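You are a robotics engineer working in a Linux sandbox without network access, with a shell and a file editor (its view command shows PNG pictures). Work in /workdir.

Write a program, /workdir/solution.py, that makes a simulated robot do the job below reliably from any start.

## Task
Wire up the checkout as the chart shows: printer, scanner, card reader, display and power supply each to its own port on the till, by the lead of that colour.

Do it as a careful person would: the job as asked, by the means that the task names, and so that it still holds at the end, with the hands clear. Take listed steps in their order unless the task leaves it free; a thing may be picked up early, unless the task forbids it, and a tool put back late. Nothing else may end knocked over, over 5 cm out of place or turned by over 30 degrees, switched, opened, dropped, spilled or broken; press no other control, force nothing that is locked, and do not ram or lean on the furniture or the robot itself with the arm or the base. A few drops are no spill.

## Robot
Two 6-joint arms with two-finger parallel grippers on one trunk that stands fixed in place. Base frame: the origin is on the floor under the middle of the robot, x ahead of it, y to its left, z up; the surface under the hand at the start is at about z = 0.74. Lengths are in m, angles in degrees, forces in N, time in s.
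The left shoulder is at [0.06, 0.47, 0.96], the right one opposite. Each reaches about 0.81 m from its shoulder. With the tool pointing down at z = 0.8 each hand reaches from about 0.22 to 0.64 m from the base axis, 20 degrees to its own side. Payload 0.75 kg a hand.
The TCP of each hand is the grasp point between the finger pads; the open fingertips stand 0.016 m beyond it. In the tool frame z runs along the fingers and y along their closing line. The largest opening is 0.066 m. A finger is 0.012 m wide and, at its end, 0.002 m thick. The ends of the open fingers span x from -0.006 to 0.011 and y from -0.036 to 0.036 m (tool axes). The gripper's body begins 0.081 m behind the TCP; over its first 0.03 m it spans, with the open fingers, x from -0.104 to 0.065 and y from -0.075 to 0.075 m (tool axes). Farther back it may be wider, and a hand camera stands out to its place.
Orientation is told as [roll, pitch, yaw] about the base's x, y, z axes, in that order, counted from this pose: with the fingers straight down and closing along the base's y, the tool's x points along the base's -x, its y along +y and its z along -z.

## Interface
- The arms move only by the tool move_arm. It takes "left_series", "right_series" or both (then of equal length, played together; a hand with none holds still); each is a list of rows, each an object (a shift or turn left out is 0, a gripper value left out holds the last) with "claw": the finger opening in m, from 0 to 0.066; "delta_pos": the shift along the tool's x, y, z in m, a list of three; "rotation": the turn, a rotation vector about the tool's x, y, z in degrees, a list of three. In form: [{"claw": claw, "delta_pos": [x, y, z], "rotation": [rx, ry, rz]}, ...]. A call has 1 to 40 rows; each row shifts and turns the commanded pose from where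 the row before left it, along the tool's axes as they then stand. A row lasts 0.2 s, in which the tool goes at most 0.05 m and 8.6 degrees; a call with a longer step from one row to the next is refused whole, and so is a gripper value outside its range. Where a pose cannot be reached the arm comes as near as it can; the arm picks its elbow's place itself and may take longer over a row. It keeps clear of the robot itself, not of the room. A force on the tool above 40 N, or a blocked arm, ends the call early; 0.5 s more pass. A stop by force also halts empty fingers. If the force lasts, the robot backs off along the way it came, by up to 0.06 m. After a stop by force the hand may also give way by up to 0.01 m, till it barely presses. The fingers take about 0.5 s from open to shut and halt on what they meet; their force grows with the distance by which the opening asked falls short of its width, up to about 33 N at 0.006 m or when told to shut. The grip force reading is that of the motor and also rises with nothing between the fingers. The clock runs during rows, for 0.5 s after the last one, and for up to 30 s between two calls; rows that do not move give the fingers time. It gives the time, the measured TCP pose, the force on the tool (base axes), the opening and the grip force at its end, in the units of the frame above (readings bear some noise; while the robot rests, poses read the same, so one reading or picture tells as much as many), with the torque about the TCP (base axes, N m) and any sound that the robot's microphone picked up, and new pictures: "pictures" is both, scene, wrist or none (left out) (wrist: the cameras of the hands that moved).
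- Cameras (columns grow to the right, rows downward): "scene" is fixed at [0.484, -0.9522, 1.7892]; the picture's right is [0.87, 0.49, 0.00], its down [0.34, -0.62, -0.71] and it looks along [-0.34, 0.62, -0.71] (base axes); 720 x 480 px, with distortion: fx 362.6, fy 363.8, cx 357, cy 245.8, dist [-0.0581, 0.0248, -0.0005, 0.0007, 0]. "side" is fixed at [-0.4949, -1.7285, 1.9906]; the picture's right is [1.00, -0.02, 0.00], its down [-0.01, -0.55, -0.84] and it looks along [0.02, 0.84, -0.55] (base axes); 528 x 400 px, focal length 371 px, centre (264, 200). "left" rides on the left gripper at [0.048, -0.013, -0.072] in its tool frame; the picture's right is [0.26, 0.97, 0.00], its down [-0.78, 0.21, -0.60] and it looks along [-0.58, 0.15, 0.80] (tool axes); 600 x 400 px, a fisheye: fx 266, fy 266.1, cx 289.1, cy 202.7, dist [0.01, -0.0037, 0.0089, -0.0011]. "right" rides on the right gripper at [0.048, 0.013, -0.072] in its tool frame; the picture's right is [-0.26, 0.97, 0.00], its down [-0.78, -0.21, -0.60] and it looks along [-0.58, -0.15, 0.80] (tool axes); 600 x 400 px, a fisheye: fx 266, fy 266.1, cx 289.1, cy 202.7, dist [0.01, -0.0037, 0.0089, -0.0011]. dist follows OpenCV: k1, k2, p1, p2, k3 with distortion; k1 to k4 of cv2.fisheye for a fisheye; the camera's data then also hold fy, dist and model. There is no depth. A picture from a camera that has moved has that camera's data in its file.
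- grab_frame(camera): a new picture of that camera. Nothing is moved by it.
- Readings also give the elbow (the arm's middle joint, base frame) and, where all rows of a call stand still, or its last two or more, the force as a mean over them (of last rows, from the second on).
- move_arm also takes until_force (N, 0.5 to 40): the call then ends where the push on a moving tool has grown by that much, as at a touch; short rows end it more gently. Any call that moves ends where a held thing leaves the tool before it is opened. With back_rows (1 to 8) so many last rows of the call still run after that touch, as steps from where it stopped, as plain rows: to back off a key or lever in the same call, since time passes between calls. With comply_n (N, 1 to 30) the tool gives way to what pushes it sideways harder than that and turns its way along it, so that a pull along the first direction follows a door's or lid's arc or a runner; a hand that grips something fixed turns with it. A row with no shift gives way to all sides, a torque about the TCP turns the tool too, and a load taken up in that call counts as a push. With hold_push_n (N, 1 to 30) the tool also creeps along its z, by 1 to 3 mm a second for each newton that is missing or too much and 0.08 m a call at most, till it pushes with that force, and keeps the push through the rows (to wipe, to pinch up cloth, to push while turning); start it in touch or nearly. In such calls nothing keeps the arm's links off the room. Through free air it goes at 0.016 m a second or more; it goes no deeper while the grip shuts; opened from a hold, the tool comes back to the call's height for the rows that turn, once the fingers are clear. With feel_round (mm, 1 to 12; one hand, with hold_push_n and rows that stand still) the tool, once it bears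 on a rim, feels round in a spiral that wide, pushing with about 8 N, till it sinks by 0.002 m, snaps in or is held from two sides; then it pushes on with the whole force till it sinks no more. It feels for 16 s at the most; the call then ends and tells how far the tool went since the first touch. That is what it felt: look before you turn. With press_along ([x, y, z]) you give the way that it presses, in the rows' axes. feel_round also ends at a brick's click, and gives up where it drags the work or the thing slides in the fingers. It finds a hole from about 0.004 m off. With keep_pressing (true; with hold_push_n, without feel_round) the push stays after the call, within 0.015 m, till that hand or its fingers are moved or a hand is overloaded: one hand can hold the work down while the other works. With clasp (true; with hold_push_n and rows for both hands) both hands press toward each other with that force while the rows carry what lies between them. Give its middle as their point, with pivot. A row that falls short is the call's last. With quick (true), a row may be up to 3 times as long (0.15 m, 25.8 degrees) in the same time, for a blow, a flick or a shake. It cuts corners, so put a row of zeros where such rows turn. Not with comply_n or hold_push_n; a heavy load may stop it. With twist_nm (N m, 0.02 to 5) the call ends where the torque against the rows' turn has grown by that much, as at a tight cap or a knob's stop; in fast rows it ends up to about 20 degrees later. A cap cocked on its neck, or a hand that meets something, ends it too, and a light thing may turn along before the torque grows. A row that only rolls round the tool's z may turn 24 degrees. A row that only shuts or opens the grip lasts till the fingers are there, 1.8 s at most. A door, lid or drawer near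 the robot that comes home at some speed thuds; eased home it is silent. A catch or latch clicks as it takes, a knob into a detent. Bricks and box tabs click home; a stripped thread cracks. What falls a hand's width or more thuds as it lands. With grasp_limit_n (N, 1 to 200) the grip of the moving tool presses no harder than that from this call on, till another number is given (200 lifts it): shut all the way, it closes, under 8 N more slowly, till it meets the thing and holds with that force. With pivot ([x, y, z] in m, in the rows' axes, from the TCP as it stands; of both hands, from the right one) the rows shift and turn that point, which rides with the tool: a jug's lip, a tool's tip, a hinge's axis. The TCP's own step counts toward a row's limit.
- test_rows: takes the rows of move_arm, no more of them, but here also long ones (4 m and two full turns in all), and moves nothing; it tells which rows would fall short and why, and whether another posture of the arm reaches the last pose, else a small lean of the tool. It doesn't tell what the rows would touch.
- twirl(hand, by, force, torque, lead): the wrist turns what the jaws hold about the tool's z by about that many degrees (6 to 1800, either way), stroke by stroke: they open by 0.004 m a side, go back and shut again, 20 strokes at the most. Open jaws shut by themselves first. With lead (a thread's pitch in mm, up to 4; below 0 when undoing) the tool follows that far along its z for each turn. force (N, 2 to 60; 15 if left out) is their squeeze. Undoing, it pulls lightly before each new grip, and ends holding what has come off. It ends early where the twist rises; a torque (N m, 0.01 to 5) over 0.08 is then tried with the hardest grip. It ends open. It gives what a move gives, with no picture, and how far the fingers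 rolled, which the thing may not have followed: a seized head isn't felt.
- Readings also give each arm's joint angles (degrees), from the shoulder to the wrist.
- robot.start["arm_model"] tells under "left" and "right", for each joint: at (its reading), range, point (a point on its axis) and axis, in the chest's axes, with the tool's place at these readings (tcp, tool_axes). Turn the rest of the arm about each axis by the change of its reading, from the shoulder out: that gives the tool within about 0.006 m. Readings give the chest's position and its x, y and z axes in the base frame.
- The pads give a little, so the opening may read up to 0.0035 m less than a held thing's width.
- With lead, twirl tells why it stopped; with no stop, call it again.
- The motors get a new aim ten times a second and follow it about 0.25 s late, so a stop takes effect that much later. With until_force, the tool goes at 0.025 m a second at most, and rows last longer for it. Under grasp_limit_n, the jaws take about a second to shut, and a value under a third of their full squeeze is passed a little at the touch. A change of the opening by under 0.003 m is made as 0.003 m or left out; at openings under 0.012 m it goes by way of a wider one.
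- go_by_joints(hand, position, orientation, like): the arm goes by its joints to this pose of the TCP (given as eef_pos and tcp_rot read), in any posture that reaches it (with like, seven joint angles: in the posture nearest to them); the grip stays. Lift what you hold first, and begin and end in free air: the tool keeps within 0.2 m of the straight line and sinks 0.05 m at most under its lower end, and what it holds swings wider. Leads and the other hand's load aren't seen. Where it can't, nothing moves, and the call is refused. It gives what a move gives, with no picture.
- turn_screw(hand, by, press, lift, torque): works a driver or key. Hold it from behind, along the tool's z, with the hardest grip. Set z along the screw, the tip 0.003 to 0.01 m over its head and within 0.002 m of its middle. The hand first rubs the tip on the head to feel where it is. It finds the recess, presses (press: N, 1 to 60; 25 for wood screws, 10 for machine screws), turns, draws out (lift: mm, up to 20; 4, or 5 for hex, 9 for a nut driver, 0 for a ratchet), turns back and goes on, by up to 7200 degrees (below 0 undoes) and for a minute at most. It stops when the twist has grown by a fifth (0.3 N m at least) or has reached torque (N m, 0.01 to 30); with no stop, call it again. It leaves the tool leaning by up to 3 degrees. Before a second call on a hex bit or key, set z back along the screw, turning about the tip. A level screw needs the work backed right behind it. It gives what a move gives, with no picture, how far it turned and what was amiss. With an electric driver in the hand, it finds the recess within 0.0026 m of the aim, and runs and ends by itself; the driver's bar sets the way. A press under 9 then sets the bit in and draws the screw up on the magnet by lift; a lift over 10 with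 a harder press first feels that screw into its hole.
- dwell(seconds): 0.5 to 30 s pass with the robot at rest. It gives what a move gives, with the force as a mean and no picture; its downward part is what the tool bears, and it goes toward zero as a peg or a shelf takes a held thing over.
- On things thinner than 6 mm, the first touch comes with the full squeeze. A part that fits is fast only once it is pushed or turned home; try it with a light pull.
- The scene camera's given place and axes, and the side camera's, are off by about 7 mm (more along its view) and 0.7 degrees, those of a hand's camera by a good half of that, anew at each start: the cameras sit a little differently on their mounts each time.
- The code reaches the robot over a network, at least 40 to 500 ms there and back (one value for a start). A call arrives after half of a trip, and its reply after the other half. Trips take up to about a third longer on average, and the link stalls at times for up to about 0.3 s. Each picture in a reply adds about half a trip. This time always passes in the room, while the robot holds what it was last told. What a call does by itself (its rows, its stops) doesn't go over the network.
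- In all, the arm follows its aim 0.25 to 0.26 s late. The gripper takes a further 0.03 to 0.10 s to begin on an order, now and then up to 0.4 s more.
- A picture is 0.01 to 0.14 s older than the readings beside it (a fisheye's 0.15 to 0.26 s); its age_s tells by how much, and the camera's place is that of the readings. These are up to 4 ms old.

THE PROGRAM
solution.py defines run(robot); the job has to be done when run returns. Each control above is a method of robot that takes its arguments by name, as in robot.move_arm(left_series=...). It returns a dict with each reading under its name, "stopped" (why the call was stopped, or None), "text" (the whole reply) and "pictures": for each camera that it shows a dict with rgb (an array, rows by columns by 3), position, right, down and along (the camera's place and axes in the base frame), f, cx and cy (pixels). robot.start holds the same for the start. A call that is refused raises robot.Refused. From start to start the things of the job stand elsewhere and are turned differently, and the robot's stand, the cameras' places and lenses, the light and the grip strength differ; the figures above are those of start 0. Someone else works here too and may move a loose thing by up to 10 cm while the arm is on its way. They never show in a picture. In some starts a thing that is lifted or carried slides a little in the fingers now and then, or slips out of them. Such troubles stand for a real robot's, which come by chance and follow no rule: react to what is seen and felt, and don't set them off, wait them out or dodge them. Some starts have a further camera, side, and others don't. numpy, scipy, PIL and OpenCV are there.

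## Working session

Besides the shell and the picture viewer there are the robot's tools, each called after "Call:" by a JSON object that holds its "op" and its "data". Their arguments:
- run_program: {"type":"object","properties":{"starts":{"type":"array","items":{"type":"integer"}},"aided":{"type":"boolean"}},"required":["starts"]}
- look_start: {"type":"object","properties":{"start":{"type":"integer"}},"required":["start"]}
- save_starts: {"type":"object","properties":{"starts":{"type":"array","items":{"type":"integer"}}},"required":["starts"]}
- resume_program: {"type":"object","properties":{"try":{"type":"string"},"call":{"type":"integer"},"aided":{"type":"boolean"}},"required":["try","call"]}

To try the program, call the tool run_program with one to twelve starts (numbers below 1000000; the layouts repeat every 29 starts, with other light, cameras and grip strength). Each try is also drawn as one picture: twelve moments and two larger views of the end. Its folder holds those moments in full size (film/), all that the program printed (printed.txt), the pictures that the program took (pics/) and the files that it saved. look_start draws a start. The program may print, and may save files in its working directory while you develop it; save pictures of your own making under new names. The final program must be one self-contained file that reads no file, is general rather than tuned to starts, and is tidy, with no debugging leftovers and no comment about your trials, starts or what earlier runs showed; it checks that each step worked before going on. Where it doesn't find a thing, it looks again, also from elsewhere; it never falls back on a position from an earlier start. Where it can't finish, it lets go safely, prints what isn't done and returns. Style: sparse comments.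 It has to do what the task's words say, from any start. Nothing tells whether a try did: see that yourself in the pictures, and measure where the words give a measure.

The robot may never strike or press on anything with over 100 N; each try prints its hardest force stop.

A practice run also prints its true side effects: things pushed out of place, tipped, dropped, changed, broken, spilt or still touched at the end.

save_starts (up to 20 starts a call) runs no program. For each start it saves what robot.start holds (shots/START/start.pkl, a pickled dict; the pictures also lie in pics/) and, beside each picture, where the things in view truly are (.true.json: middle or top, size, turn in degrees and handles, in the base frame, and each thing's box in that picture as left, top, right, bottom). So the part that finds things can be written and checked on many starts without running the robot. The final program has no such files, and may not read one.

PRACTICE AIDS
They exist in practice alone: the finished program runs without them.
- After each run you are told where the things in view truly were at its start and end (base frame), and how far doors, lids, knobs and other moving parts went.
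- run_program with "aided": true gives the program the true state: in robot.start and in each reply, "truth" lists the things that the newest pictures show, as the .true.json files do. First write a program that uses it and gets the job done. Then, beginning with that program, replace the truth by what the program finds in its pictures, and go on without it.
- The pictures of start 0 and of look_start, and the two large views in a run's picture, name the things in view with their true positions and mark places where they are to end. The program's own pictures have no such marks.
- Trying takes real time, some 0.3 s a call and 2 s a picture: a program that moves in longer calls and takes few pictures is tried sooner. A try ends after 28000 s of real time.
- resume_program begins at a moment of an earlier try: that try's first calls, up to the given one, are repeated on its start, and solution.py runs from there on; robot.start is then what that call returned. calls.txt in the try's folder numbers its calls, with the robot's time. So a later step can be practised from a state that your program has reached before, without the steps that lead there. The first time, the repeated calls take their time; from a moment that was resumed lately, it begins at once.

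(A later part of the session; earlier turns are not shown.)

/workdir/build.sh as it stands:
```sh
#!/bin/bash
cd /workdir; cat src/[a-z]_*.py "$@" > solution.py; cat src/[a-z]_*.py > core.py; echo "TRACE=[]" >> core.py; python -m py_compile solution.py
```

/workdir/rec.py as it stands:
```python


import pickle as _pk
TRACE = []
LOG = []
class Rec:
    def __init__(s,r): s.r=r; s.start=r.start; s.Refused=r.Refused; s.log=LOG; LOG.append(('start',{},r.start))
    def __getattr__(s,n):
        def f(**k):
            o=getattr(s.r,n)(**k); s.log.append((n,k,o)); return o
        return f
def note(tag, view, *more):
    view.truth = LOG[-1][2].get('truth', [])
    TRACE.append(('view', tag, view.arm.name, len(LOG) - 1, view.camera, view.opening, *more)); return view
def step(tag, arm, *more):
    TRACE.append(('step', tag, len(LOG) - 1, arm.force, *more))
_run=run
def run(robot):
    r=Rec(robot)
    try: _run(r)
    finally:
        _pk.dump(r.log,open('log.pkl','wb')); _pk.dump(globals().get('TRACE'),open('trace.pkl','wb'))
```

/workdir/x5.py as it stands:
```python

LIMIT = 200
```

```bash
cd /workdir && cat src/a_geom.py src/b_view.py src/c_row.py
```

```text
"""Wires up the checkout: each lead is found, taken by its plugs and pushed into its two sockets.

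All places are kept in the frame of the row of devices: its origin is on the table below the till's
middle port, x goes into the devices, y to the left and z up. The hand cameras measure that frame.
"""
from collections import namedtuple
from itertools import combinations, product

import cv2
import numpy as np
from scipy.optimize import least_squares
from scipy.spatial import ConvexHull
from scipy.spatial.transform import Rotation

MM, DEG = 1e-3, np.pi / 180
UNIT = np.array([MM] * 3 + [DEG] * 3)
DOWN = np.diag([-1.0, 1.0, -1.0])


# ---- Geometry ----

def frame(rotation=np.eye(3), position=(0, 0, 0)):
    pose = np.eye(4)
    pose[:3, :3], pose[:3, 3] = rotation, position
    return pose


def shift(x=0, y=0, z=0):
    return frame(position=(x, y, z))


def rot_x(a):
    c, s = np.cos(a), np.sin(a)
    return np.array([[1, 0, 0], [0, c, -s], [0, s, c]])


def rot_y(a):
    c, s = np.cos(a), np.sin(a)
    return np.array([[c, 0, s], [0, 1, 0], [-s, 0, c]])


def rot_z(a):
    c, s = np.cos(a), np.sin(a)
    return np.array([[c, -s, 0], [s, c, 0], [0, 0, 1]])


def twist(v):
    return frame(cv2.Rodrigues(np.array(v[3:6], float))[0], v[:3])


def untwist(pose):
    return np.r_[pose[:3, 3], Rotation.from_matrix(pose[:3, :3]).as_rotvec()]


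def inv(pose):
    return frame(pose[:3, :3].T, -pose[:3, :3].T @ pose[:3, 3])


def apply(pose, points):
    return np.asarray(points) @ pose[:3, :3].T + pose[:3, 3]


def unit(v):
    return v / (np.linalg.norm(v, axis=-1, keepdims=True) + 1e-12)


def orthonormal(columns):
    u, _, vt = np.linalg.svd(np.array(columns, float).T)
    return u @ vt


def hand_pose(position, pitch=0, yaw=0, lean=0):
    return frame(rot_z(yaw * DEG) @ rot_x(lean * DEG) @ rot_y(pitch * DEG) @ DOWN, position)


def hand_angles(pose):
    """The pitch, yaw and lean of hand_pose."""
    return Rotation.from_matrix(pose[:3, :3] @ DOWN).as_euler('ZXY', degrees=True)[[2, 0, 1]]


def heading(pose):
    return np.arctan2(pose[1, 0], pose[0, 0]) / DEG


def wrap(degrees):
    return (degrees + 180) % 360 - 180


def distance(a, b):
    return np.linalg.norm((a - b)[:3, 3])


def between(a, b, u):
    turn = untwist(inv(a) @ b) * [0, 0, 0, u, u, u]
    return frame((a @ twist(turn))[:3, :3], a[:3, 3] + u * (b[:3, 3] - a[:3, 3]))


def lattice(*axes):
    return np.stack(np.meshgrid(*axes), -1).reshape(-1, len(axes))


def linearise(f, n):
    r = f(np.zeros(n))
    return r, np.stack([(f(step) - r) / 1e-3 for step in np.eye(n) * 1e-3], 1)


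# ---- Kinematics (base frame; side is +1 for the left arm, -1 for the right) ----

UPPER_ARM, FOREARM, HAND = np.array([0.0596, 0, 0.3]), 0.3, 0.1998
LIMITS = np.array([[-175, -104, 2, -175, -105, -175], [175, 70, 178, 175, 126, 175]]) * DEG


def chain(side, q):
    """The tool's pose, and a point on each joint's axis with the axis."""
    shoulder = np.array([0.06, 0.47 * side, 0.96])
    r1 = rot_z(-side * q[0])
    r3 = r1 @ rot_y(q[1] + q[2])
    r4 = r3 @ rot_z(-side * q[3])
    r6 = r4 @ rot_y(q[4]) @ rot_z(-side * q[5])
    elbow = shoulder + r1 @ rot_y(q[1]) @ UPPER_ARM
    wrist = elbow + r3[:, 2] * FOREARM
    axes = [[0, 0, -side], r1[:, 1], r1[:, 1], -side * r3[:, 2], r4[:, 1], -side * r6[:, 2]]
    return frame(r6, wrist + r6[:, 2] * HAND), np.array([shoulder] * 2 + [elbow] + [wrist] * 3), np.array(axes)


def forward(side, q):
    return chain(side, q)[0]


def inverse(side, pose):
    """Joint angles for a pose; beyond its reach the arm is stretched toward it."""
    w = pose[:3, 3] - pose[:3, 2] * HAND - [0.06, 0.47 * side, 0.96]
    upper, bend = np.linalg.norm(UPPER_ARM), np.arctan2(UPPER_ARM[0], UPPER_ARM[2])
    elbow = np.arccos(np.clip((w @ w - upper ** 2 - FOREARM ** 2) / (2 * upper * FOREARM), -1, 1))
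    azimuth = np.arctan2(w[1], w[0])
    q2 = np.arctan2(np.hypot(w[0], w[1]), w[2]) - bend
    q2 -= np.arctan2(FOREARM * np.sin(elbow), upper + FOREARM * np.cos(elbow))
    m = (rot_z(azimuth) @ rot_y(q2 + elbow + bend)).T @ pose[:3, :3]
    return np.array([-side * azimuth, q2, elbow + bend, -side * np.arctan2(m[1, 2], m[0, 2]),
                     np.arccos(np.clip(m[2, 2], -1, 1)), -side * np.arctan2(m[2, 1], -m[2, 0])])


def jacobian(side, q, point):
    _, on_axis, axes = chain(side, q)
    return np.vstack([np.cross(axes, point - on_axis).T, axes.T])


def weight_torques(side, q):
    tool, on_axis, axes = chain(side, q)
    shoulder, elbow, wrist = on_axis[1:4]
    links = [(0.8, 0.3 * shoulder + 0.7 * elbow, 2), (0.7, 0.4 * elbow + 0.6 * wrist, 3),
             (0.65, wrist + 0.09 * tool[:3, 2] - 0.013 * tool[:3, 0], 6)]
    return sum(np.sum(np.cross(at - on_axis, [0, 0, -9.81 * mass]) * axes, 1) * (np.arange(6) < joints)
               for mass, at, joints in links)


# ---- Pictures ----

def sample(image, uv):
    grid = uv.astype(np.float32).reshape(uv.shape[0], -1, 2)
    values = cv2.remap(image, grid, None, cv2.INTER_LINEAR, borderMode=cv2.BORDER_REPLICATE)
    return values.reshape(uv.shape[:-1] + image.shape[2:])


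def blocked(planes, eye, rays, margin=0.0):
    """Which segments from eye to eye + ray pass through the convex solid with these planes."""
    slope = rays @ planes[:, :3].T
    at = (margin - planes[:, :3] @ eye - planes[:, 3]) / np.where(np.abs(slope) < 1e-12, 1e-12, slope)
    return np.where(slope < 0, at, 0).max(-1, initial=0) < np.where(slope > 0, at, 1).min(-1, initial=1)


# One finger in the tool frame (mm), with y counted from its pad.
BLADE = [(-0.65, 0, 15.3), (9, 0, 15.3), (8.6, 1.5, 16), (-0.65, 1.5, 15.3), (-26.1, 7, -54),
         (18, 21.8, -30), (18, 5, -30), (-24, 27, -54), (15, 7, -54)]
KNUCKLE = [(x, y, z) for y in (8, 29) for x, z in ((18, -32), (25, -39), (27, -50), (19, -90), (-24, -90), (-24, -52))]
FINGER = [ConvexHull(np.array(part) * MM).equations for part in (BLADE, KNUCKLE)]
FINGER_EDGES = [((-0.65, -0.09, 15.2), (-26.1, 6.98, -54), (-1, -1, 0), np.linspace(0.03, 0.9, 24)),
                ((-0.65, -0.09, 15.2), (11, 0.08, 15.47), (0, -1, 1), np.linspace(0.2, 0.8, 5)),
                ((8.6, 0.96, 17.5), (18, 21.75, -30), (1, 1, 1), np.linspace(0.04, 0.6, 16))]


def best_peak(rise, steps, reach, trust=1.0):
    """The place and height of each row's best peak, favouring the middle."""
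    a, b, c = rise[:, :-2], rise[:, 1:-1], rise[:, 2:]
    height = ((b >= a) & (b >= c)) * b * trust
    pick = np.arange(len(rise)), np.argmax(height * np.exp(-0.5 * (steps / reach) ** 2), 1)
    a, b, c = a[pick], b[pick], c[pick]
    return steps[pick[1]] + 0.5 * np.clip(0.5 * (a - c) / np.minimum(a - 2 * b + c, -1e-6), -1, 1), height[pick]


class Edges:
    """Points on edges, each with the edge's direction, its outward normal and the sign of its contrast."""

    def __init__(self, rows):
        self.at, self.along, self.out, self.sign = (np.array(column, float) for column in zip(*rows))


class View:
    """A hand camera's picture with the arm's state; camera is its pose in the row's frame."""

    def __init__(self, picture, arm):
        self.rgb = cv2.GaussianBlur(picture['rgb'].astype(np.float32), (0, 0), 0.7)
        self.grey, self.relative = self.rgb.mean(2), None
        self.focal = np.array([picture['f'], picture['fy']])
        self.centre = np.array([picture['cx'], picture['cy']])
        self.lens = picture['dist']
        self.arm, self.q, self.reading, self.opening = arm, arm.q, arm.reading, arm.opening
        self.camera = arm.pose() @ arm.mount

    def pixels(self, points):
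        radius = np.hypot(points[..., 0], points[..., 1]) + 1e-12
        angle = np.arctan2(radius, points[..., 2])
        a2, k = angle * angle, self.lens
        bent = angle * (1 + a2 * (k[0] + a2 * (k[1] + a2 * (k[2] + a2 * k[3]))))
        return points[..., :2] * (bent / radius)[..., None] * self.focal + self.centre

    def framed(self, uv, margin=6):
        inside = (uv > margin).all(-1) & (uv < np.array(self.grey.shape[::-1]) - 1 - margin).all(-1)
        return inside & (np.linalg.norm(uv - self.centre, axis=-1) < 290)

    def sees(self, points, margin=1.2 * MM):
        """Which points (camera frame) are in the picture and not behind a finger."""
        seen = self.framed(self.pixels(points))
        rays = points @ self.arm.mount[:3, :3].T
        for mirror in ([1, 1, 1], [1, -1, 1]):
            for part in FINGER:
                seen &= ~blocked(part, self.arm.mount[:3, 3] * mirror - [0, self.opening / 2, 0], rays * mirror, margin)
        return seen

    def across(self, edges, pose, reach):
        """For a model at pose (camera frame): its pixels, normals, search lines, their steps, and pixels per mm."""
        uv = self.pixels(apply(pose, edges.at))
        along = unit(self.pixels(apply(pose, edges.at + 1e-4 * edges.along)) - uv)
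        normal = along[:, ::-1] * [1, -1]
        scale = np.sum(normal * (self.pixels(apply(pose, edges.at + MM * edges.out)) - uv), 1)
        normal *= np.sign(scale)[:, None]
        steps = np.arange(-reach, reach + 0.01, 0.5)
        grid = uv[:, None, None] + steps[:, None, None] * normal[:, None, None] + [[-1], [0], [1]] * along[:, None, None]
        return uv, normal, grid, steps, np.abs(scale)

    def find_edges(self, edges, pose, reach):
        """Where the model's edges are found in the picture, their normals, strengths and pixels per mm."""
        uv, normal, grid, steps, scale = self.across(edges, pose, reach + 1)
        profile = sample(self.grey, grid).mean(2)
        offset, strength = best_peak((profile[:, 2:] - profile[:, :-2]) * edges.sign[:, None], steps[2:-2], reach)
        return uv + offset[:, None] * normal, normal, strength, scale

    def misfit(self, points, found, normal):
        return np.sum((self.pixels(points) - found) * normal, 1)


def robust_fit(residuals, x, spread, scale):
    """Gauss-Newton steps with Cauchy weights and a prior about zero. Gives x, the misfits and their information."""
    for _ in range(4):
        r, jac = linearise(lambda d: residuals(x + d), len(x))
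        weighted = jac.T / (scale ** 2 + r ** 2)
        x = x - np.linalg.solve(weighted @ jac + np.diag(spread ** -2.0), weighted @ r + x / spread ** 2)
    return x, residuals(x), weighted @ jac


def fit_mount(views, guess):
    """The camera's true place on the hand, from the outlines of the fingers."""
    models = [Edges([((np.add(a, np.subtract(b, a) * u) * MM + [0, view.opening / 2, 0]) * mirror,
                      unit(np.subtract(b, a)) * mirror, np.multiply(out, mirror), 1)
                     for mirror in ([1, 1, 1], [1, -1, 1]) for a, b, out, us in FINGER_EDGES for u in us])
              for view in views]
    x = np.zeros(6)
    for reach in (30, 20, 12, 8, 5, 3, 3):
        found = []
        for view, edges in zip(views, models):
            uv, normal, strength, _ = view.find_edges(edges, inv(guess @ twist(x * UNIT)), reach)
            far_side = (edges.at[:, 1] * guess[1, 3] > 0) & (edges.out[:, 0] <= 0) & (view.opening < 0.03)
            use = (strength > 8) & view.framed(uv) & ~far_side
            found.append((view, edges.at[use], uv[use], normal[use]))
        x, r, _ = robust_fit(lambda x: np.concatenate([view.misfit(apply(inv(guess @ twist(x * UNIT)), at), uv, normal)
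                                                       for view, at, uv, normal in found]),
                             x, np.array([2.5, 2.5, 5, 0.3, 0.3, 0.3]), max(reach / 10, 0.3))
    return guess @ twist(x * UNIT), np.sum(np.abs(r) < 0.5) / sum(len(edges.at) for edges in models)


# ---- The row of devices ----

# The sockets from left to right (printer, scanner, the till's five, card reader, display, power supply),
# each with the lead that the chart gives it.
SOCKET_Y = np.array([345, 195, 90, 45, 0, -45, -90, -185, -290, -385]) * MM
SOCKET_LEAD = ['grey', 'red', 'grey', 'red', 'blue', 'yellow', 'black', 'blue', 'yellow', 'black']
SOCKET_Z = 40 * MM
PALE_DEVICES = (0, 8)
HOLE = {'grey': (6.72, 2.88), 'red': (6.72, 2.88), 'blue': (6.62, 4.53), 'yellow': (7.63, 2.88), 'black': (3.06, 3.06)}
DARK_FEET = ((195, 33), (0, 118), (-185, 35), (-385, 28))


def row_edges():
    rows = []
    for k, y in enumerate(SOCKET_Y / MM):
        plate, (a, b) = 1 if k in PALE_DEVICES else -1, HOLE[SOCKET_LEAD[k]]
        for s in (1, -1):
            rows += [((0, y + u, 40.1 + 9.65 * s), (0, 1, 0), (0, 0, s), plate) for u in np.linspace(-12, 12, 7)]
            rows += [((0, y + 15.1 * s, 40 + u), (0, 0, 1), (0, s, 0), plate) for u in (-6, -2, 2, 6)]
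            if a > b:
                rows += [((0, y + u * a, 40 + b * s), (0, 1, 0), (0, 0, s), 1) for u in (-0.45, 0, 0.45)]
                rows += [((0, y + a * s, 40), (0, 0, 1), (0, s, 0), 1)]
            else:
                rows += [((0, y + a * s * c, 40 + a * s * n), (0, -n, c), (0, s * c, s * n), 1)
                         for c, n in ((1, 0), (0.707, 0.707), (0, 1), (-0.707, 0.707))]
    for y, half in DARK_FEET:
        rows += [((1.6, y + u, 1), (0, 1, 0), (0, 0, -1), 1) for u in np.linspace(6 - half, half - 6, half // 5)]
    return Edges([(np.array(at) * MM, *rest) for at, *rest in rows])


ROW = row_edges()


def track_row(view, camera, spread, reaches, hidden=None):
    """Refines the camera's pose on the row's edges. Gives it, its information, and the edges met and looked for."""
    x = np.zeros(6)
    for reach in reaches:
        to_camera = inv(camera @ twist(x * UNIT))
        uv, normal, strength, scale = view.find_edges(ROW, to_camera, reach)
        visible = view.sees(apply(to_camera, ROW.at)) & (scale > 0.55)
        if hidden:
            visible &= ~hidden(apply(to_camera, ROW.at))
        use = visible & (strength > 3)
        if use.sum() < 12:
            return camera, np.zeros((6, 6)), 0, max(visible.sum(), 1)
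        x, r, information = robust_fit(
            lambda x: view.misfit(apply(inv(camera @ twist(x * UNIT)), ROW.at[use]), uv[use], normal[use]),
            x, spread, max(reach / 8, 0.25))
    return camera @ twist(x * UNIT), information, np.sum(np.abs(r) < 0.6), visible.sum()


def search_row(view, camera, span):
    """The shift of the camera, within span (mm), at which the row's edges show best."""
    use = view.sees(apply(inv(camera), ROW.at))
    if use.sum() < 12:
        return camera
    axes = [np.arange(-s, s + 0.1, step) * MM for s, step in zip(span, (3, 1.5, 1.5))]
    shifts = np.stack(np.meshgrid(*axes), -1).reshape(-1, 1, 3)
    a, b = (sample(view.grey, view.pixels(apply(inv(camera), ROW.at[use] + s * ROW.out[use] - shifts)))
            for s in (1.3 * MM, -1.3 * MM))
    score = np.tanh((a - b) * ROW.sign[use] / (0.15 * (a + b) + 2)).sum(1)
    return shift(*shifts[score.argmax(), 0]) @ camera


def plate_peaks(view):
    """Likely socket plates: their (y, z) on the assumed front of the row, their pixels and their scores."""
    y, z = np.meshgrid(view.camera[1, 3] + 0.3 - np.arange(600) * MM, 0.12 - np.arange(170) * MM)
    points = apply(inv(view.camera), np.stack([0 * y, y, z], -1))
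    uv = view.pixels(points)
    image = np.log(sample(view.grey, uv) + 8)
    best = np.full(image.shape, -1, np.float32)
    for size in (0.68, 0.76, 0.85, 0.95, 1.07, 1.2, 1.35, 1.5):
        a, b = int(21 * size), int(15 * size)
        u, v = np.abs(np.meshgrid(np.arange(-a, a + 1) / size, np.arange(-b, b + 1) / size))
        plate = cv2.GaussianBlur(((u < 15) & (v < 10)) - 0.7 * ((u < 5.5) & (v < 2.8)), (0, 0), 1)
        padded = cv2.copyMakeBorder(image, b, b, a, a, cv2.BORDER_REPLICATE)
        best = np.maximum(best, cv2.matchTemplate(padded, plate.astype(np.float32), cv2.TM_CCOEFF_NORMED))
    window = np.ones((15, 25))
    best[cv2.erode(view.sees(points).astype(np.uint8), window) == 0] = -1
    i, j = np.nonzero((best == cv2.dilate(best, window)) & (best > 0.5))
    top = np.argsort(-best[i, j])[:14]
    i, j = i[top], j[top]
    return np.c_[y[i, j], z[i, j]], uv[i, j], best[i, j]


def lock_row(view):
    """The camera's pose from the plates in a picture of the till, when the row's place is only roughly known."""
    places, uv, scores = plate_peaks(view)
    places = places - [view.camera[1, 3], 0]
    matches = {}
    for three in combinations(np.argsort(-places[:, 0]), 3):
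        y, z = places[list(three)].T
        gaps = -np.diff(y)
        if gaps.min() < 0.025 or gaps.max() > 0.075 or abs(z[1] - np.interp(-y[1], -y[::2], z[::2])) > 0.003:
            continue
        for first in (2, 3, 4):
            pairs = dict(zip(range(first, first + 3), three))
            for grown in (0.06, 0.11, 0.16):
                known, (y, z) = SOCKET_Y[list(pairs)], places[list(pairs.values())].T
                terms = np.vstack([np.c_[known, np.ones(len(y)), -known * y], [0, 0, 0.0015]])
                h = np.linalg.lstsq(terms, np.r_[y, 0], rcond=None)[0]
                want_y = (h[0] * SOCKET_Y + h[1]) / (1 + h[2] * SOCKET_Y)
                want_z = np.c_[want_y, np.ones(10)] @ np.linalg.lstsq(np.c_[y, np.ones(len(y))], z, rcond=None)[0]
                for k in set(range(10)) - set(pairs) - set(PALE_DEVICES):
                    gap = np.abs(known - SOCKET_Y[k]).min()
                    off = np.hypot(places[:, 0] - want_y[k], 1.5 * (places[:, 1] - want_z[k]))
                    if gap < grown and off.min() < 0.003 + 0.1 * gap:
                        pairs[k] = off.argmin()
            matches[tuple(sorted(pairs.items()))] = scores[list(pairs.values())].sum()
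    best = None, 0
    for pairs in sorted(matches, key=matches.get)[-3:]:
        sockets, peaks = np.array(pairs).T
        points = np.c_[0 * sockets, SOCKET_Y[sockets], SOCKET_Z + 0 * sockets]
        start = view.camera[:3, 3] * [1, 0, 1] + [0, np.mean(SOCKET_Y[sockets] - places[peaks, 0]), 0]

        def camera(x):
            return frame((twist(x) @ view.camera)[:3, :3], start + x[:3])

        fit = least_squares(lambda x: np.r_[(view.pixels(apply(inv(camera(x)), points)) - uv[peaks]).ravel(),
                                            x / [0.05, 0.1, 0.008, 0.07, 0.06, 0.08]], np.zeros(6))
        pose, _, met, sought = track_row(view, camera(fit.x), np.array([15.0] * 3 + [4] * 3), (4, 3, 2))
        if met > max(best[1], 0.75 * sought, 110):
            best = pose, met
    return best[0]
```

```bash
cd /workdir && cat src/c_zplug.py src/d_find.py
```

```text
# ---- Plugs ----

# In mm: the body's length, half width, half height and corner radius; the nose's length, half width and
# half height; the strain relief's length and end radii. A plug's frame sits at the foot of its nose, x forward.
SHAPES = {'grey': (30.3, 8.55, 5.05, 2.9, 8.8, 6.15, 1.1, 10, 4.2, 2.8),
          'red': (30.3, 8.58, 5.05, 2.9, 8.8, 6.15, 1.1, 10, 4.2, 2.8),
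          'blue': (29.9, 7.5, 6.45, 2.5, 12.1, 5.95, 3.95, 10, 4.2, 2.8),
          'yellow': (30, 10.7, 5.55, 2.45, 8.6, 7.15, 1.5, 10, 4.2, 2.8),
          'black': (29.7, 5.8, 6, 2.3, 9.7, 2.6, 2.6, 10, 4.2, 2.8)}


def box_planes(centre, half):
    return np.c_[np.vstack([np.eye(3), -np.eye(3)]), np.r_[-np.add(centre, half), np.subtract(centre, half)]]


def box_outline(centre, half, radius, eye, counts):
    """Rows of (point, direction, normal) on the outline of a rounded box as seen from eye."""
    inner, rows = np.subtract(half, radius), []
    for axis, along in enumerate(np.eye(3)):
        others = [k for k in range(3) if k != axis]
        for signs in ((1, 1), (1, -1), (-1, 1), (-1, -1)):
            middle = np.array(centre, float)
            middle[others] += inner[others] * signs
            out = unit(np.cross(along, middle - eye))
            out *= np.sign(out[others] @ signs)
            if (out[others] * signs >= 0).all():
                rows += [(middle + radius * out + along * inner[axis] * ((2 * k + 1) / counts[axis] - 1) * 0.95, along, out)
                         for k in range(counts[axis])]
    return rows


def corner_outline(centre, half, radius, eye):
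    """The same for its corners."""
    rows = []
    for signs in lattice(*[(1, -1)] * 3):
        middle = centre + (half - radius) * signs
        ray = unit(middle - eye)
        outs = Rotation.from_rotvec(np.arange(5, 360, 20)[:, None] * DEG * ray).apply(unit(np.cross(ray, [1, 0, 0])))
        rows += [(middle + radius * out, np.cross(ray, out), out) for out in outs[(outs * signs >= 0).all(1)]]
    return rows


class Shape:
    def __init__(self, colour, sizes):
        self.colour = colour
        self.length, self.half_width, self.half_height, self.radius, self.nose, *rest = np.array(sizes) * MM
        self.nose_half, self.relief, self.relief_radii = rest[:2], rest[2], rest[3:]
        self.round = self.nose_half[0] == self.nose_half[1]
        self.centre, self.half = (-self.length / 2, 0, 0), np.array([self.length / 2, self.half_width, self.half_height])
        self.body = box_planes(self.centre, self.half)
        self.whole = box_planes((-0.018, 0, 0), self.half + [0.014, 0.002, 0.002])

    def outline(self, eye, corners=False):
        """The plug's outline as seen from eye; the sign is -1 on the plastic and 0 on the metal."""
        body = box_outline(self.centre, self.half, self.radius, eye, (12, 6, 3) if corners else (12, 8, 3))
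        if corners:
            body += corner_outline(self.centre, self.half, self.radius, eye)
        nose = box_outline((self.nose / 2, 0, 0), (self.nose / 2, *self.nose_half), 0.999 * self.nose_half[0] * self.round,
                           eye, (3, 1, 0) if self.round else (4, 6, 1))
        relief = []
        for u in np.linspace(0.15, 0.85, 5):
            middle = np.array([-self.length - u * self.relief, 0, 0])
            out = unit(np.cross([1, 0, 0], middle - eye))
            relief += [(middle + s * out * np.interp(u, (0, 1), self.relief_radii), (1, 0, 0), s * out) for s in (1, -1)]
        edges = Edges([(*row, -1) for row in body + relief] + [(*row, 0) for row in nose])
        part = np.repeat([0, 1, 2], [len(body), len(relief), len(nose)])
        rays = edges.at - eye
        cone = box_planes((-self.length - self.relief, 0, 0), (self.relief, 3.6 * MM, 3 * MM))
        edges.clear = ~np.choose(part, [blocked(cone, eye, 2 * rays), blocked(self.body, eye, 2 * rays, (-0.8 if corners else 0.3) * MM),
                                        blocked(self.body, eye, 2 * rays, (-0.6 if corners else 0.1) * MM)])
        return edges


PLUGS = {colour: Shape(colour, sizes) for colour, sizes in SHAPES.items()}
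TABLE_EDGE, WALL = -0.265, 0.637
TABLE = lattice(np.arange(TABLE_EDGE + 0.01, -0.015, 0.006), np.arange(-0.55, 0.6, 0.006), [0])


def table_colour(view):
    """The bare table's colour at each pixel, as a smooth field that is fitted where the table shows."""
    points = apply(inv(view.camera), TABLE)
    points = points[view.sees(points, 3 * MM) & (np.linalg.norm(points, axis=1) < 0.12 + 1.2 * view.camera[2, 3])]
    if len(points) < 20:
        return np.full(3, view.grey.mean(), np.float32)

    def terms(uv):
        u, v = np.moveaxis(uv - middle, -1, 0) / 200
        return np.stack([1 + 0 * u, u, v, u * u, u * v, v * v], -1)

    uv = view.pixels(points)
    middle, logs = uv.mean(0), np.log(sample(view.rgb, uv[:, None])[:, 0] + 1)
    fit = np.vstack([np.median(logs, 0), np.zeros((5, 3))])
    for bright, tinted in ((0.2, 0.04), (0.1, 0.02), (0.07, 0.015), (0.07, 0.015)):
        off = logs - terms(uv) @ fit
        weight = 1 / (1 + (off.mean(1) / bright) ** 2 + (off.std(1) / tinted) ** 2) ** 2
        weighted = terms(uv).T * weight
        fit = np.linalg.solve(weighted @ terms(uv) + np.diag([0, 1, 1, 2, 2, 2]), weighted @ logs)
    height, width = view.grey.shape
    grid = lattice(np.linspace(10, width - 10, 30), np.linspace(10, height - 10, 20)).clip(uv.min(0), uv.max(0))
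    return cv2.resize(np.exp(terms(grid) @ fit).reshape(20, 30, 3).astype(np.float32), (width, height))


def likeness(view, colour):
    """How much each pixel looks like a lead of this colour: about 0 for the bare table, 1 for the lead."""
    if view.relative is None:
        view.relative = view.rgb / table_colour(view)
    red, green, blue = np.moveaxis(view.relative, -1, 0)
    value = view.relative.max(-1) + 0.03
    if colour == 'grey':
        tint = cv2.GaussianBlur((blue - (red + green) / 2) / value / 0.055, (0, 0), 0.7)
        plain = np.clip((value - 0.22) / 0.12, 0, 1) * np.clip(3 - np.abs(red - green) / value / 0.03, 0, 1)
        return np.clip(np.minimum(tint, 4.5 - tint), -0.3, 1.2) * plain
    if colour == 'black':
        return np.clip((0.7 - value) / 0.25, 0, 1) * np.clip(2 - np.ptp(view.relative, axis=-1) / 0.08, 0, 1)
    lead = {'red': red - 1.6 * green, 'yellow': np.minimum(0.8 * red, green) - blue, 'blue': blue - green}[colour]
    return np.clip(lead / value / 0.3, 0, 1)


def plug_edges(view, like, edges, pose, reach, faint):
    """Like View.find_edges, for colour edges at which the likeness falls off outward."""
    uv, normal, grid, steps, _ = view.across(edges, pose, reach + 2)
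    colours, alike = sample(view.rgb, grid).mean(2), sample(like, grid).mean(2)
    rise = np.linalg.norm(colours[:, 2:] - colours[:, :-2], axis=-1)
    plastic = edges.sign[:, None] < 0
    if faint:
        rise = np.where(plastic, 0.4 * rise + 60 * (alike[:, :-2] - alike[:, 2:]), rise)
    fall = np.where(plastic, np.clip(2 * (alike[:, :-8] - alike[:, 8:]), 0, 1), 1)
    offset, strength = best_peak(rise[:, 2:-2], steps[4:-4], reach, fall)
    return uv + offset[:, None] * normal, normal, strength


def track_plug(view, like, shape, pose, spread, reaches=(5, 3, 2)):
    """Refines a plug's pose (camera frame) on its outline. Gives it, and the edges met and looked for."""
    x, middle = np.zeros(6), shift(-shape.length / 2)
    before, after = pose @ middle, inv(middle)
    for reach in reaches:
        pose = before @ twist(x * UNIT) @ after
        edges = shape.outline(inv(pose)[:3, 3])
        uv, normal, strength = plug_edges(view, like, edges, pose, reach, shape.colour == 'grey')
        visible = edges.clear & view.sees(apply(pose, edges.at), 0.2 * MM)
        use = visible & (strength > 4)
        if use.sum() < 12:
            return pose, 0, max(visible.sum(), 1)
        x, r, _ = robust_fit(
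            lambda x: view.misfit(apply(before @ twist(x * UNIT) @ after, edges.at[use]), uv[use], normal[use]),
            x, spread, max(reach / 6, 0.4))
    return before @ twist(x * UNIT) @ after, np.sum(np.abs(r) < 0.9), visible.sum()


def search_plug(view, like, shape, pose, shifts, turns):
    """Among turns (twists about its middle) and shifts of a pose (camera frame), where a plug shows best."""
    middle, best = shift(-shape.length / 2), (-np.inf, pose)
    gap = 2 * np.linalg.norm(pose[:3, 3]) / view.focal[0]
    for turn in turns:
        turned = pose @ middle @ twist(turn) @ inv(middle)
        edges = shape.outline(inv(turned)[:3, 3])
        use = edges.clear & (edges.sign < 0)
        inner, outer = (sample(like, view.pixels(apply(turned, edges.at[use] + s * edges.out[use] + shifts[:, None])))
                        for s in (-gap, gap))
        score = (inner - outer).mean(1)
        if score.max() > best[0]:
            best = score.max(), turned @ shift(*shifts[score.argmax()])
    return best


def crests(view):
    """The picture's gradient tensor, scaled to about 1 along the crest of any edge, faint or strong."""
    dx, dy = (cv2.Sobel(view.rgb, -1, *order) / 8 for order in ((1, 0), (0, 1)))
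    tensor = np.stack([dx * dx, dx * dy, dy * dy], -1).mean(2)
    steepest = cv2.dilate(np.sqrt(tensor[..., 0] + tensor[..., 2]), cv2.getStructuringElement(cv2.MORPH_ELLIPSE, (5, 5)))
    return tensor / (steepest[..., None] + 2) ** 2


def outline_scores(view, crest, shape, pose, shifts):
    """How well a plug's outline lies on edges, for each shift of this pose (camera frame)."""
    edges = shape.outline(inv(pose)[:3, 3], True)
    use = edges.clear & view.sees(apply(pose, edges.at), 0)
    u, v = view.across(edges, pose, 1)[1][use].T
    tensor = sample(crest, view.pixels(apply(pose, edges.at[use]) + shifts[:, None]))
    return np.sum(np.sqrt(np.sum(tensor * np.c_[u * u, 2 * u * v, v * v], -1).clip(0, 1)) - 0.3, 1)


def fit_held(view, shape, held):
    """Where a plug sits between the pads (tool frame), given where it was; and how well its outline shows there."""
    mount, crest = view.arm.mount, crests(view)
    middle, pitch = apply(held, shape.centre) * [1, 0, 1], np.arctan2(-held[2, 0], -held[0, 0])
    ray = unit((middle - mount[:3, 3]) * [1, 0, 1])

    def placed(move, tilt):
        return frame(DOWN @ rot_y(tilt * DEG - pitch), middle + move) @ shift(shape.length / 2)

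    moves, tilts = lattice(np.arange(-7, 7.1, 1 / 3), np.arange(-8, 8.1)) @ [ray[::-1] * [1, 0, -1], ray] * MM, np.arange(-20, 21, 2)
    scores = np.array([outline_scores(view, crest, shape, inv(mount) @ placed(0, tilt), moves @ mount[:3, :3]) for tilt in tilts])
    along, _, up = (moves @ held[:3, :3]).T / MM
    odds = scores - 1.5 * np.log(1 + (along / 2) ** 2 + up ** 2 + (tilts[:, None] / 3) ** 2)
    weights = np.exp((odds - odds.max()) / 0.3)
    weights /= weights.sum()
    return placed(weights.sum(0) @ moves, weights.sum(1) @ tilts), np.sum(weights * scores)


# ---- Loose plugs and cables ----

CELL = 1.5 * MM
PLACES = np.stack(np.meshgrid(np.arange(TABLE_EDGE, 0.05, CELL), np.arange(-0.555, WALL - 0.01, CELL)), -1)
BRIGHT = ('red', 'blue', 'yellow')
FAINTNESS = {'grey': 0.55}
CLEAR, DOUBTFUL = 2.2, 1.7
Found = namedtuple('Found', 'quality pose')


def lying(shape, x, y, degrees, rolled=0, dip=0):
    """A plug that rests on the table with its middle above x, y."""
    turn = rot_z(degrees * DEG) @ rot_y(dip * DEG) @ rot_x(rolled * DEG)
    return frame(turn, (x, y, np.abs(turn[2]) @ shape.half)) @ shift(shape.length / 2)


def middle_of(shape, plug):
    return apply(plug, shape.centre)


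def unrolled(plug):
    return plug @ frame(rot_x(-np.arctan2(plug[2, 1], plug[2, 2])))


def roll_of(shape, plug):
    """How far a plug is rolled from lying flat; it fits with either face up, and a round one with any."""
    period = 90 if shape.round else 180
    return (np.arctan2(plug[2, 1], plug[2, 2]) / DEG + period / 2) % period - period / 2


def on_its_side(plug):
    return bool(abs(plug[2, 2]) < 0.7)


def settle(view, like, shape, plug, spread):
    """Fits a lying plug's outline near this pose. Gives the pose, and the edges met and looked for."""
    level, steps = plug[:3, :3].T @ rot_z(heading(plug) * DEG), np.arange(-3, 3.1) * MM
    _, pose = search_plug(view, like, shape, inv(view.camera) @ plug, lattice(steps, steps, [0]) @ level.T,
                          [np.r_[0, 0, 0, level[:, 2] * a * DEG] for a in (-8, -4, 0, 4, 8)])
    pose, met, sought = track_plug(view, like, shape, pose, np.ravel(np.reshape(spread, (2, 3)) @ np.abs(level.T)), (4, 3, 2))
    return view.camera @ pose, met, sought


def examine(view, shape, plug):
    """From a close picture: how a plug lies, also when it is rolled or dips, and how well its outline shows."""
    like, eye = likeness(view, shape.colour), view.camera[:3, 3]

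    def resting(plug, rolled, dip, lift=0):
        ray, height = middle_of(shape, plug) - eye, middle_of(shape, lying(shape, 0, 0, 0, rolled, dip))[2] + lift
        return shift(z=lift) @ lying(shape, *(eye + ray * (height - eye[2]) / ray[2])[:2], heading(plug), rolled, dip)

    def showing(plug):
        pose = inv(view.camera) @ plug
        edges = shape.outline(inv(pose)[:3, 3])
        uv, normal, strength = plug_edges(view, like, edges, pose, 2, shape.colour == 'grey')
        good = strength / (strength + 4) * np.exp(-0.8 * view.misfit(apply(pose, edges.at), uv, normal) ** 2)
        visible = edges.clear & view.sees(apply(pose, edges.at), 0.2 * MM)
        return sum(weight * good[part].sum() / max(part.sum(), least) for weight, least, part in (
            (0.7, 25, visible & (edges.sign < 0)), (0.3, 4, visible & (edges.sign == 0))))

    rolls = (-30, 0, 30) if shape.round else range(-80, 91, 20)
    starts = [resting(plug, rolled, 0) for rolled in rolls] + [resting(plug, 0, 15), resting(plug, 0, -15)]
    starts.append(resting(plug @ frame(rot_z(np.pi), (-shape.length, 0, 0)), 0, 0))
    fits = [settle(view, like, shape, start, (2, 2, 2, 5, 3, 3))[0] for start in starts]
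    plug = max(fits, key=lambda fit: showing(fit) - 0.02 * abs(np.sin(roll_of(shape, fit) * DEG)))
    lift, dip = middle_of(shape, plug)[2] - np.abs(plug[2, :3]) @ shape.half, -np.arcsin(plug[2, 0]) / DEG
    return resting(plug, roll_of(shape, plug), dip - np.clip(dip / 2, -6, 6), max(lift - 5 * MM, 0)), showing(plug)


def turned(points, degrees):
    """Level points turned by each of these angles."""
    return (points @ [1, 1j] * np.exp(1j * DEG * np.asarray(degrees))[..., None])[..., None].view(float)


def read_map(image, places, corner=PLACES[0, 0], outside=0):
    return sample(np.pad(image, 1, constant_values=outside), np.atleast_2d((places[..., :2] - corner) / CELL) + 1)


def in_device(shape, plug):
    x, y, _ = apply(plug, lattice([-shape.length, 0], [-5 * MM, 5 * MM], [0])).T[:, :, None]
    return np.any((x > DEVICES[:, 0] + 2 * MM) & (np.abs(y - DEVICES[:, 1]) < DEVICES[:, 2] - 2 * MM))


def same_plug(shape, a, b):
    along, across, _ = np.abs(apply(inv(frame(rot_z(heading(a) * DEG), middle_of(shape, a))), middle_of(shape, b)))
    return along < 26 * MM and across < shape.half_width + 2 * MM


def distinct(shape, plugs):
    kept = []
    for plug in sorted(plugs, key=lambda plug: -plug.quality):
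        if not any(same_plug(shape, other.pose, plug.pose) for other in kept):
            kept.append(plug)
    return kept


class Ground:
    """A picture laid flat on the table: where it is in sight, and how much each place looks like each lead."""

    def __init__(self, view, solids):
        self.view, eye = view, view.camera[:3, 3]
        self.rows = np.abs(PLACES[:, 0, 1] - eye[1]) < 0.21
        self.places = PLACES[self.rows]
        x, y = np.moveaxis(self.places, -1, 0)
        points = np.stack([x, y, 4 * MM + 0 * x], -1)
        in_camera = apply(inv(view.camera), points)
        seen = view.sees(in_camera[::2, ::2]) & (np.linalg.norm(in_camera[::2, ::2], axis=-1) < 0.03 + 1.4 * eye[2])
        for solid in solids:
            seen &= ~blocked(solid, eye, points[::2, ::2] - eye, 1.5 * MM)
        self.seen = cv2.resize(seen.astype(np.float32), x.shape[::-1], interpolation=cv2.INTER_NEAREST)
        self.alike = {colour: likeness(view, colour) for colour in PLUGS}
        self.leads = {colour: sample(like, view.pixels(in_camera)).clip(0, 1) * self.seen for colour, like in self.alike.items()}
        self.leads['grey'] *= (1 - cv2.dilate(self.leads['blue'], np.ones((3, 3)))) * (1 - self.leads['black'])
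        self.leads['black'][x > -6 * MM] = 0

    def shown(self, colour, places, unseen):
        """How much these places look like the lead; where they are hidden, also by another lead, the value unseen."""
        seen = self.seen * np.min([1 - self.leads[other] for other in BRIGHT if other != colour], 0)
        return read_map(self.leads[colour] * seen + unseen * (1 - seen), places, self.places[0, 0], unseen)

    def shape_score(self, shape, middles, headings, half_width):
        """How much a body with a tail and bare surroundings shows at each middle (rows) and heading (columns)."""
        def mean(xs, ys, unseen):
            zone = turned(lattice(np.multiply(xs, MM), ys), headings)
            return self.shown(shape.colour, middles[:, None, None] + zone, unseen).mean(-1)

        inner, outer = half_width - 2 * MM, half_width + np.array([3, 4.5]) * MM
        body = [mean(np.add(x, (-3, 0, 3)), (-inner, 0, inner), 0.45) for x in (-9, 0, 9)]
        flanks = [mean(np.arange(-12, 13, 4), side * outer, 0.3) for side in (1, -1)]
        front = mean((20, 23, 26), np.array([-4, 0, 4]) * MM, 0.2)
        shoulders = mean((-20, -23, -26), np.array([-6.5, 6.5]) * MM, 0.2)
        tail = mean((-17, -20, -23, -26, -29), [0], 0.6)
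        return (0.5 * (np.min(body, 0) + np.mean(body, 0)) - 0.4 * np.min(flanks, 0) - 0.15 * np.max(flanks, 0)
                - 0.35 * front - 0.2 * shoulders + 0.35 * tail)

    def looks(self, shape, plug):
        """How much the picture shows an even top, a metal nose and a tail of the lead's colour at this pose."""
        view, side, faint = self.view, on_its_side(plug), FAINTNESS.get(shape.colour, 0)
        level = inv(view.camera) @ frame(rot_z(heading(plug) * DEG) @ rot_y(-np.arcsin(plug[2, 0])), plug[:3, 3])
        middle = np.array([-1, 0, 1]) * MM
        top, nose, tail = (view.pixels(apply(level, lattice(np.multiply(xs, MM), ys, [z])))[:, None] for xs, ys, z in (
            (np.arange(-27, -2, 2), np.linspace(-1, 1, 5) * (shape.half[1 + side] - 2.8 * MM), shape.half[2 - side]),
            ((4, 6, 8), middle, shape.nose_half[1 - side]), ((-33, -36, -39), middle, 2.5 * MM)))
        light = np.log(sample(view.relative, top).max(-1) + 0.03)
        glint = np.log(sample(view.relative, nose).max() + 0.03) - light.mean()
        top, nose, tail = (sample(self.alike[shape.colour], uv).clip(0, 1).mean() for uv in (top, nose, tail))
        looks = 0.5 * top + 0.3 * tail - 0.3 * nose - min(light.std(), 0.3) - (0.05 + 0.4 * faint) * side
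        if shape.colour == 'black':
            looks += 0.5 * min(glint - 0.6, 0) + 0.5 * min(light.mean() + 1.15, 0) - light.std()
        return looks + faint

    def plugs(self, shape):
        """The plugs of this colour that lie in the picture; a clear one has a quality of about 2.7."""
        blob = cv2.GaussianBlur(self.leads[shape.colour], (0, 0), 2.2)
        middles = self.places[(blob > 0.42) & (self.places[..., 0] < 0.03)][:3000]
        headings, found, give = np.arange(0, 360, 12), [], 0.15 / self.view.camera[2, 3]
        if not len(middles):
            return found
        scores = np.max([self.shape_score(shape, middles, headings, half) for half in shape.half[1:]], 0)
        for _ in range(8):
            i, j = np.unravel_index(scores.argmax(), scores.shape)
            if scores[i, j] < 0.7 - FAINTNESS.get(shape.colour, 0) / 4:
                break
            for rolled in (0,) if shape.round else (0, 90):
                plug, met, sought = settle(self.view, self.alike[shape.colour], shape,
                                           lying(shape, *middles[i], headings[j], rolled), (3, 3, 0.6 * give, 2 * give, give, 4))
                found.append(Found(met / max(sought, 35) + scores[i, j] + self.looks(shape, plug), plug))
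            along, across = np.abs(turned(middles - middles[i], -headings[j])).T
            scores[np.ix_((along < 10 * MM) & (across < 6 * MM), np.abs(wrap(headings - headings[j])) < 50)] = 0
        return distinct(shape, [plug for plug in found if plug.quality > 1.5 and not in_device(shape, plug.pose)])


class Table:
    """What was last seen on the table: a map of each lead, and its loose plugs."""

    def __init__(self):
        self.leads = {colour: np.zeros(PLACES.shape[:2], np.float32) for colour in PLUGS}
        self.plugs, self.doubts = {colour: [] for colour in PLUGS}, {colour: [] for colour in PLUGS}

    def update(self, ground):
        for colour, shape in PLUGS.items():
            self.leads[colour][ground.rows] += ground.seen * (ground.leads[colour] - self.leads[colour][ground.rows])
            new = [Found(quality - 0.3 * sum(same_plug(shape, pose, other) for other in self.doubts[colour]), pose)
                   for quality, pose in ground.plugs(shape)]
            spine = lattice(np.linspace(-0.04, 0.01, 6), [-0.006, 0.006], [0])
            old = [plug for plug in self.plugs[colour]
                   if read_map(ground.seen, apply(plug.pose, spine), ground.places[0, 0]).min() < 0.5]
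            self.plugs[colour] = distinct(shape, new + old)

    def forget(self, pose):
        for plugs in self.plugs.values():
            plugs[:] = [plug for plug in plugs if np.linalg.norm((plug.pose - pose)[:2, 3]) > 0.01]

    def expect(self, colour, pose):
        self.plugs[colour].insert(0, Found(DOUBTFUL + 0.01, pose))

    def doubt(self, colour, pose):
        """What looks like a plug there counts for less from now on."""
        self.doubts[colour].append(pose)
        self.forget(pose)

    def taken(self, *but):
        """A map of the places on which a lead lies."""
        return np.max([np.clip(2 * lead - 0.5, 0, 1) for colour, lead in self.leads.items() if colour not in but], 0)

    def strands(self, colour):
        """Places on the middle line of a lead's cable, and its headings there."""
        lead = cv2.GaussianBlur(self.leads[colour], (0, 0), 1.5)
        xx, yy, xy = (cv2.GaussianBlur(cv2.Sobel(lead, -1, *order) / 4, (0, 0), 1.5) for order in ((2, 0), (0, 2), (1, 1)))
        ridge = np.hypot(xx - yy, 2 * xy)
        thin = cv2.blur(lead, (11, 11)) < 0.75 * lead
        on = thin & (xx + yy < -0.03) & (ridge > -0.7 * (xx + yy)) & (lead > 0.85 * cv2.dilate(lead, np.ones((3, 3))))
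        on &= PLACES[..., 0] < -0.02
        if colour == 'grey':
            on &= cv2.dilate(self.leads['blue'], np.ones((9, 9))) < 0.5
        return PLACES[on], 0.5 * np.arctan2(2 * xy, xx - yy)[on] / DEG
```

```bash
cd /workdir && echo "
LIMIT = 1400" > x5.py && ./build.sh x5.py rec.py && df -h /workdir | tail -1 && du -sh runs
```

```text
/dev/vda        252G   11G   71G  13% /
7.9G	runs
```

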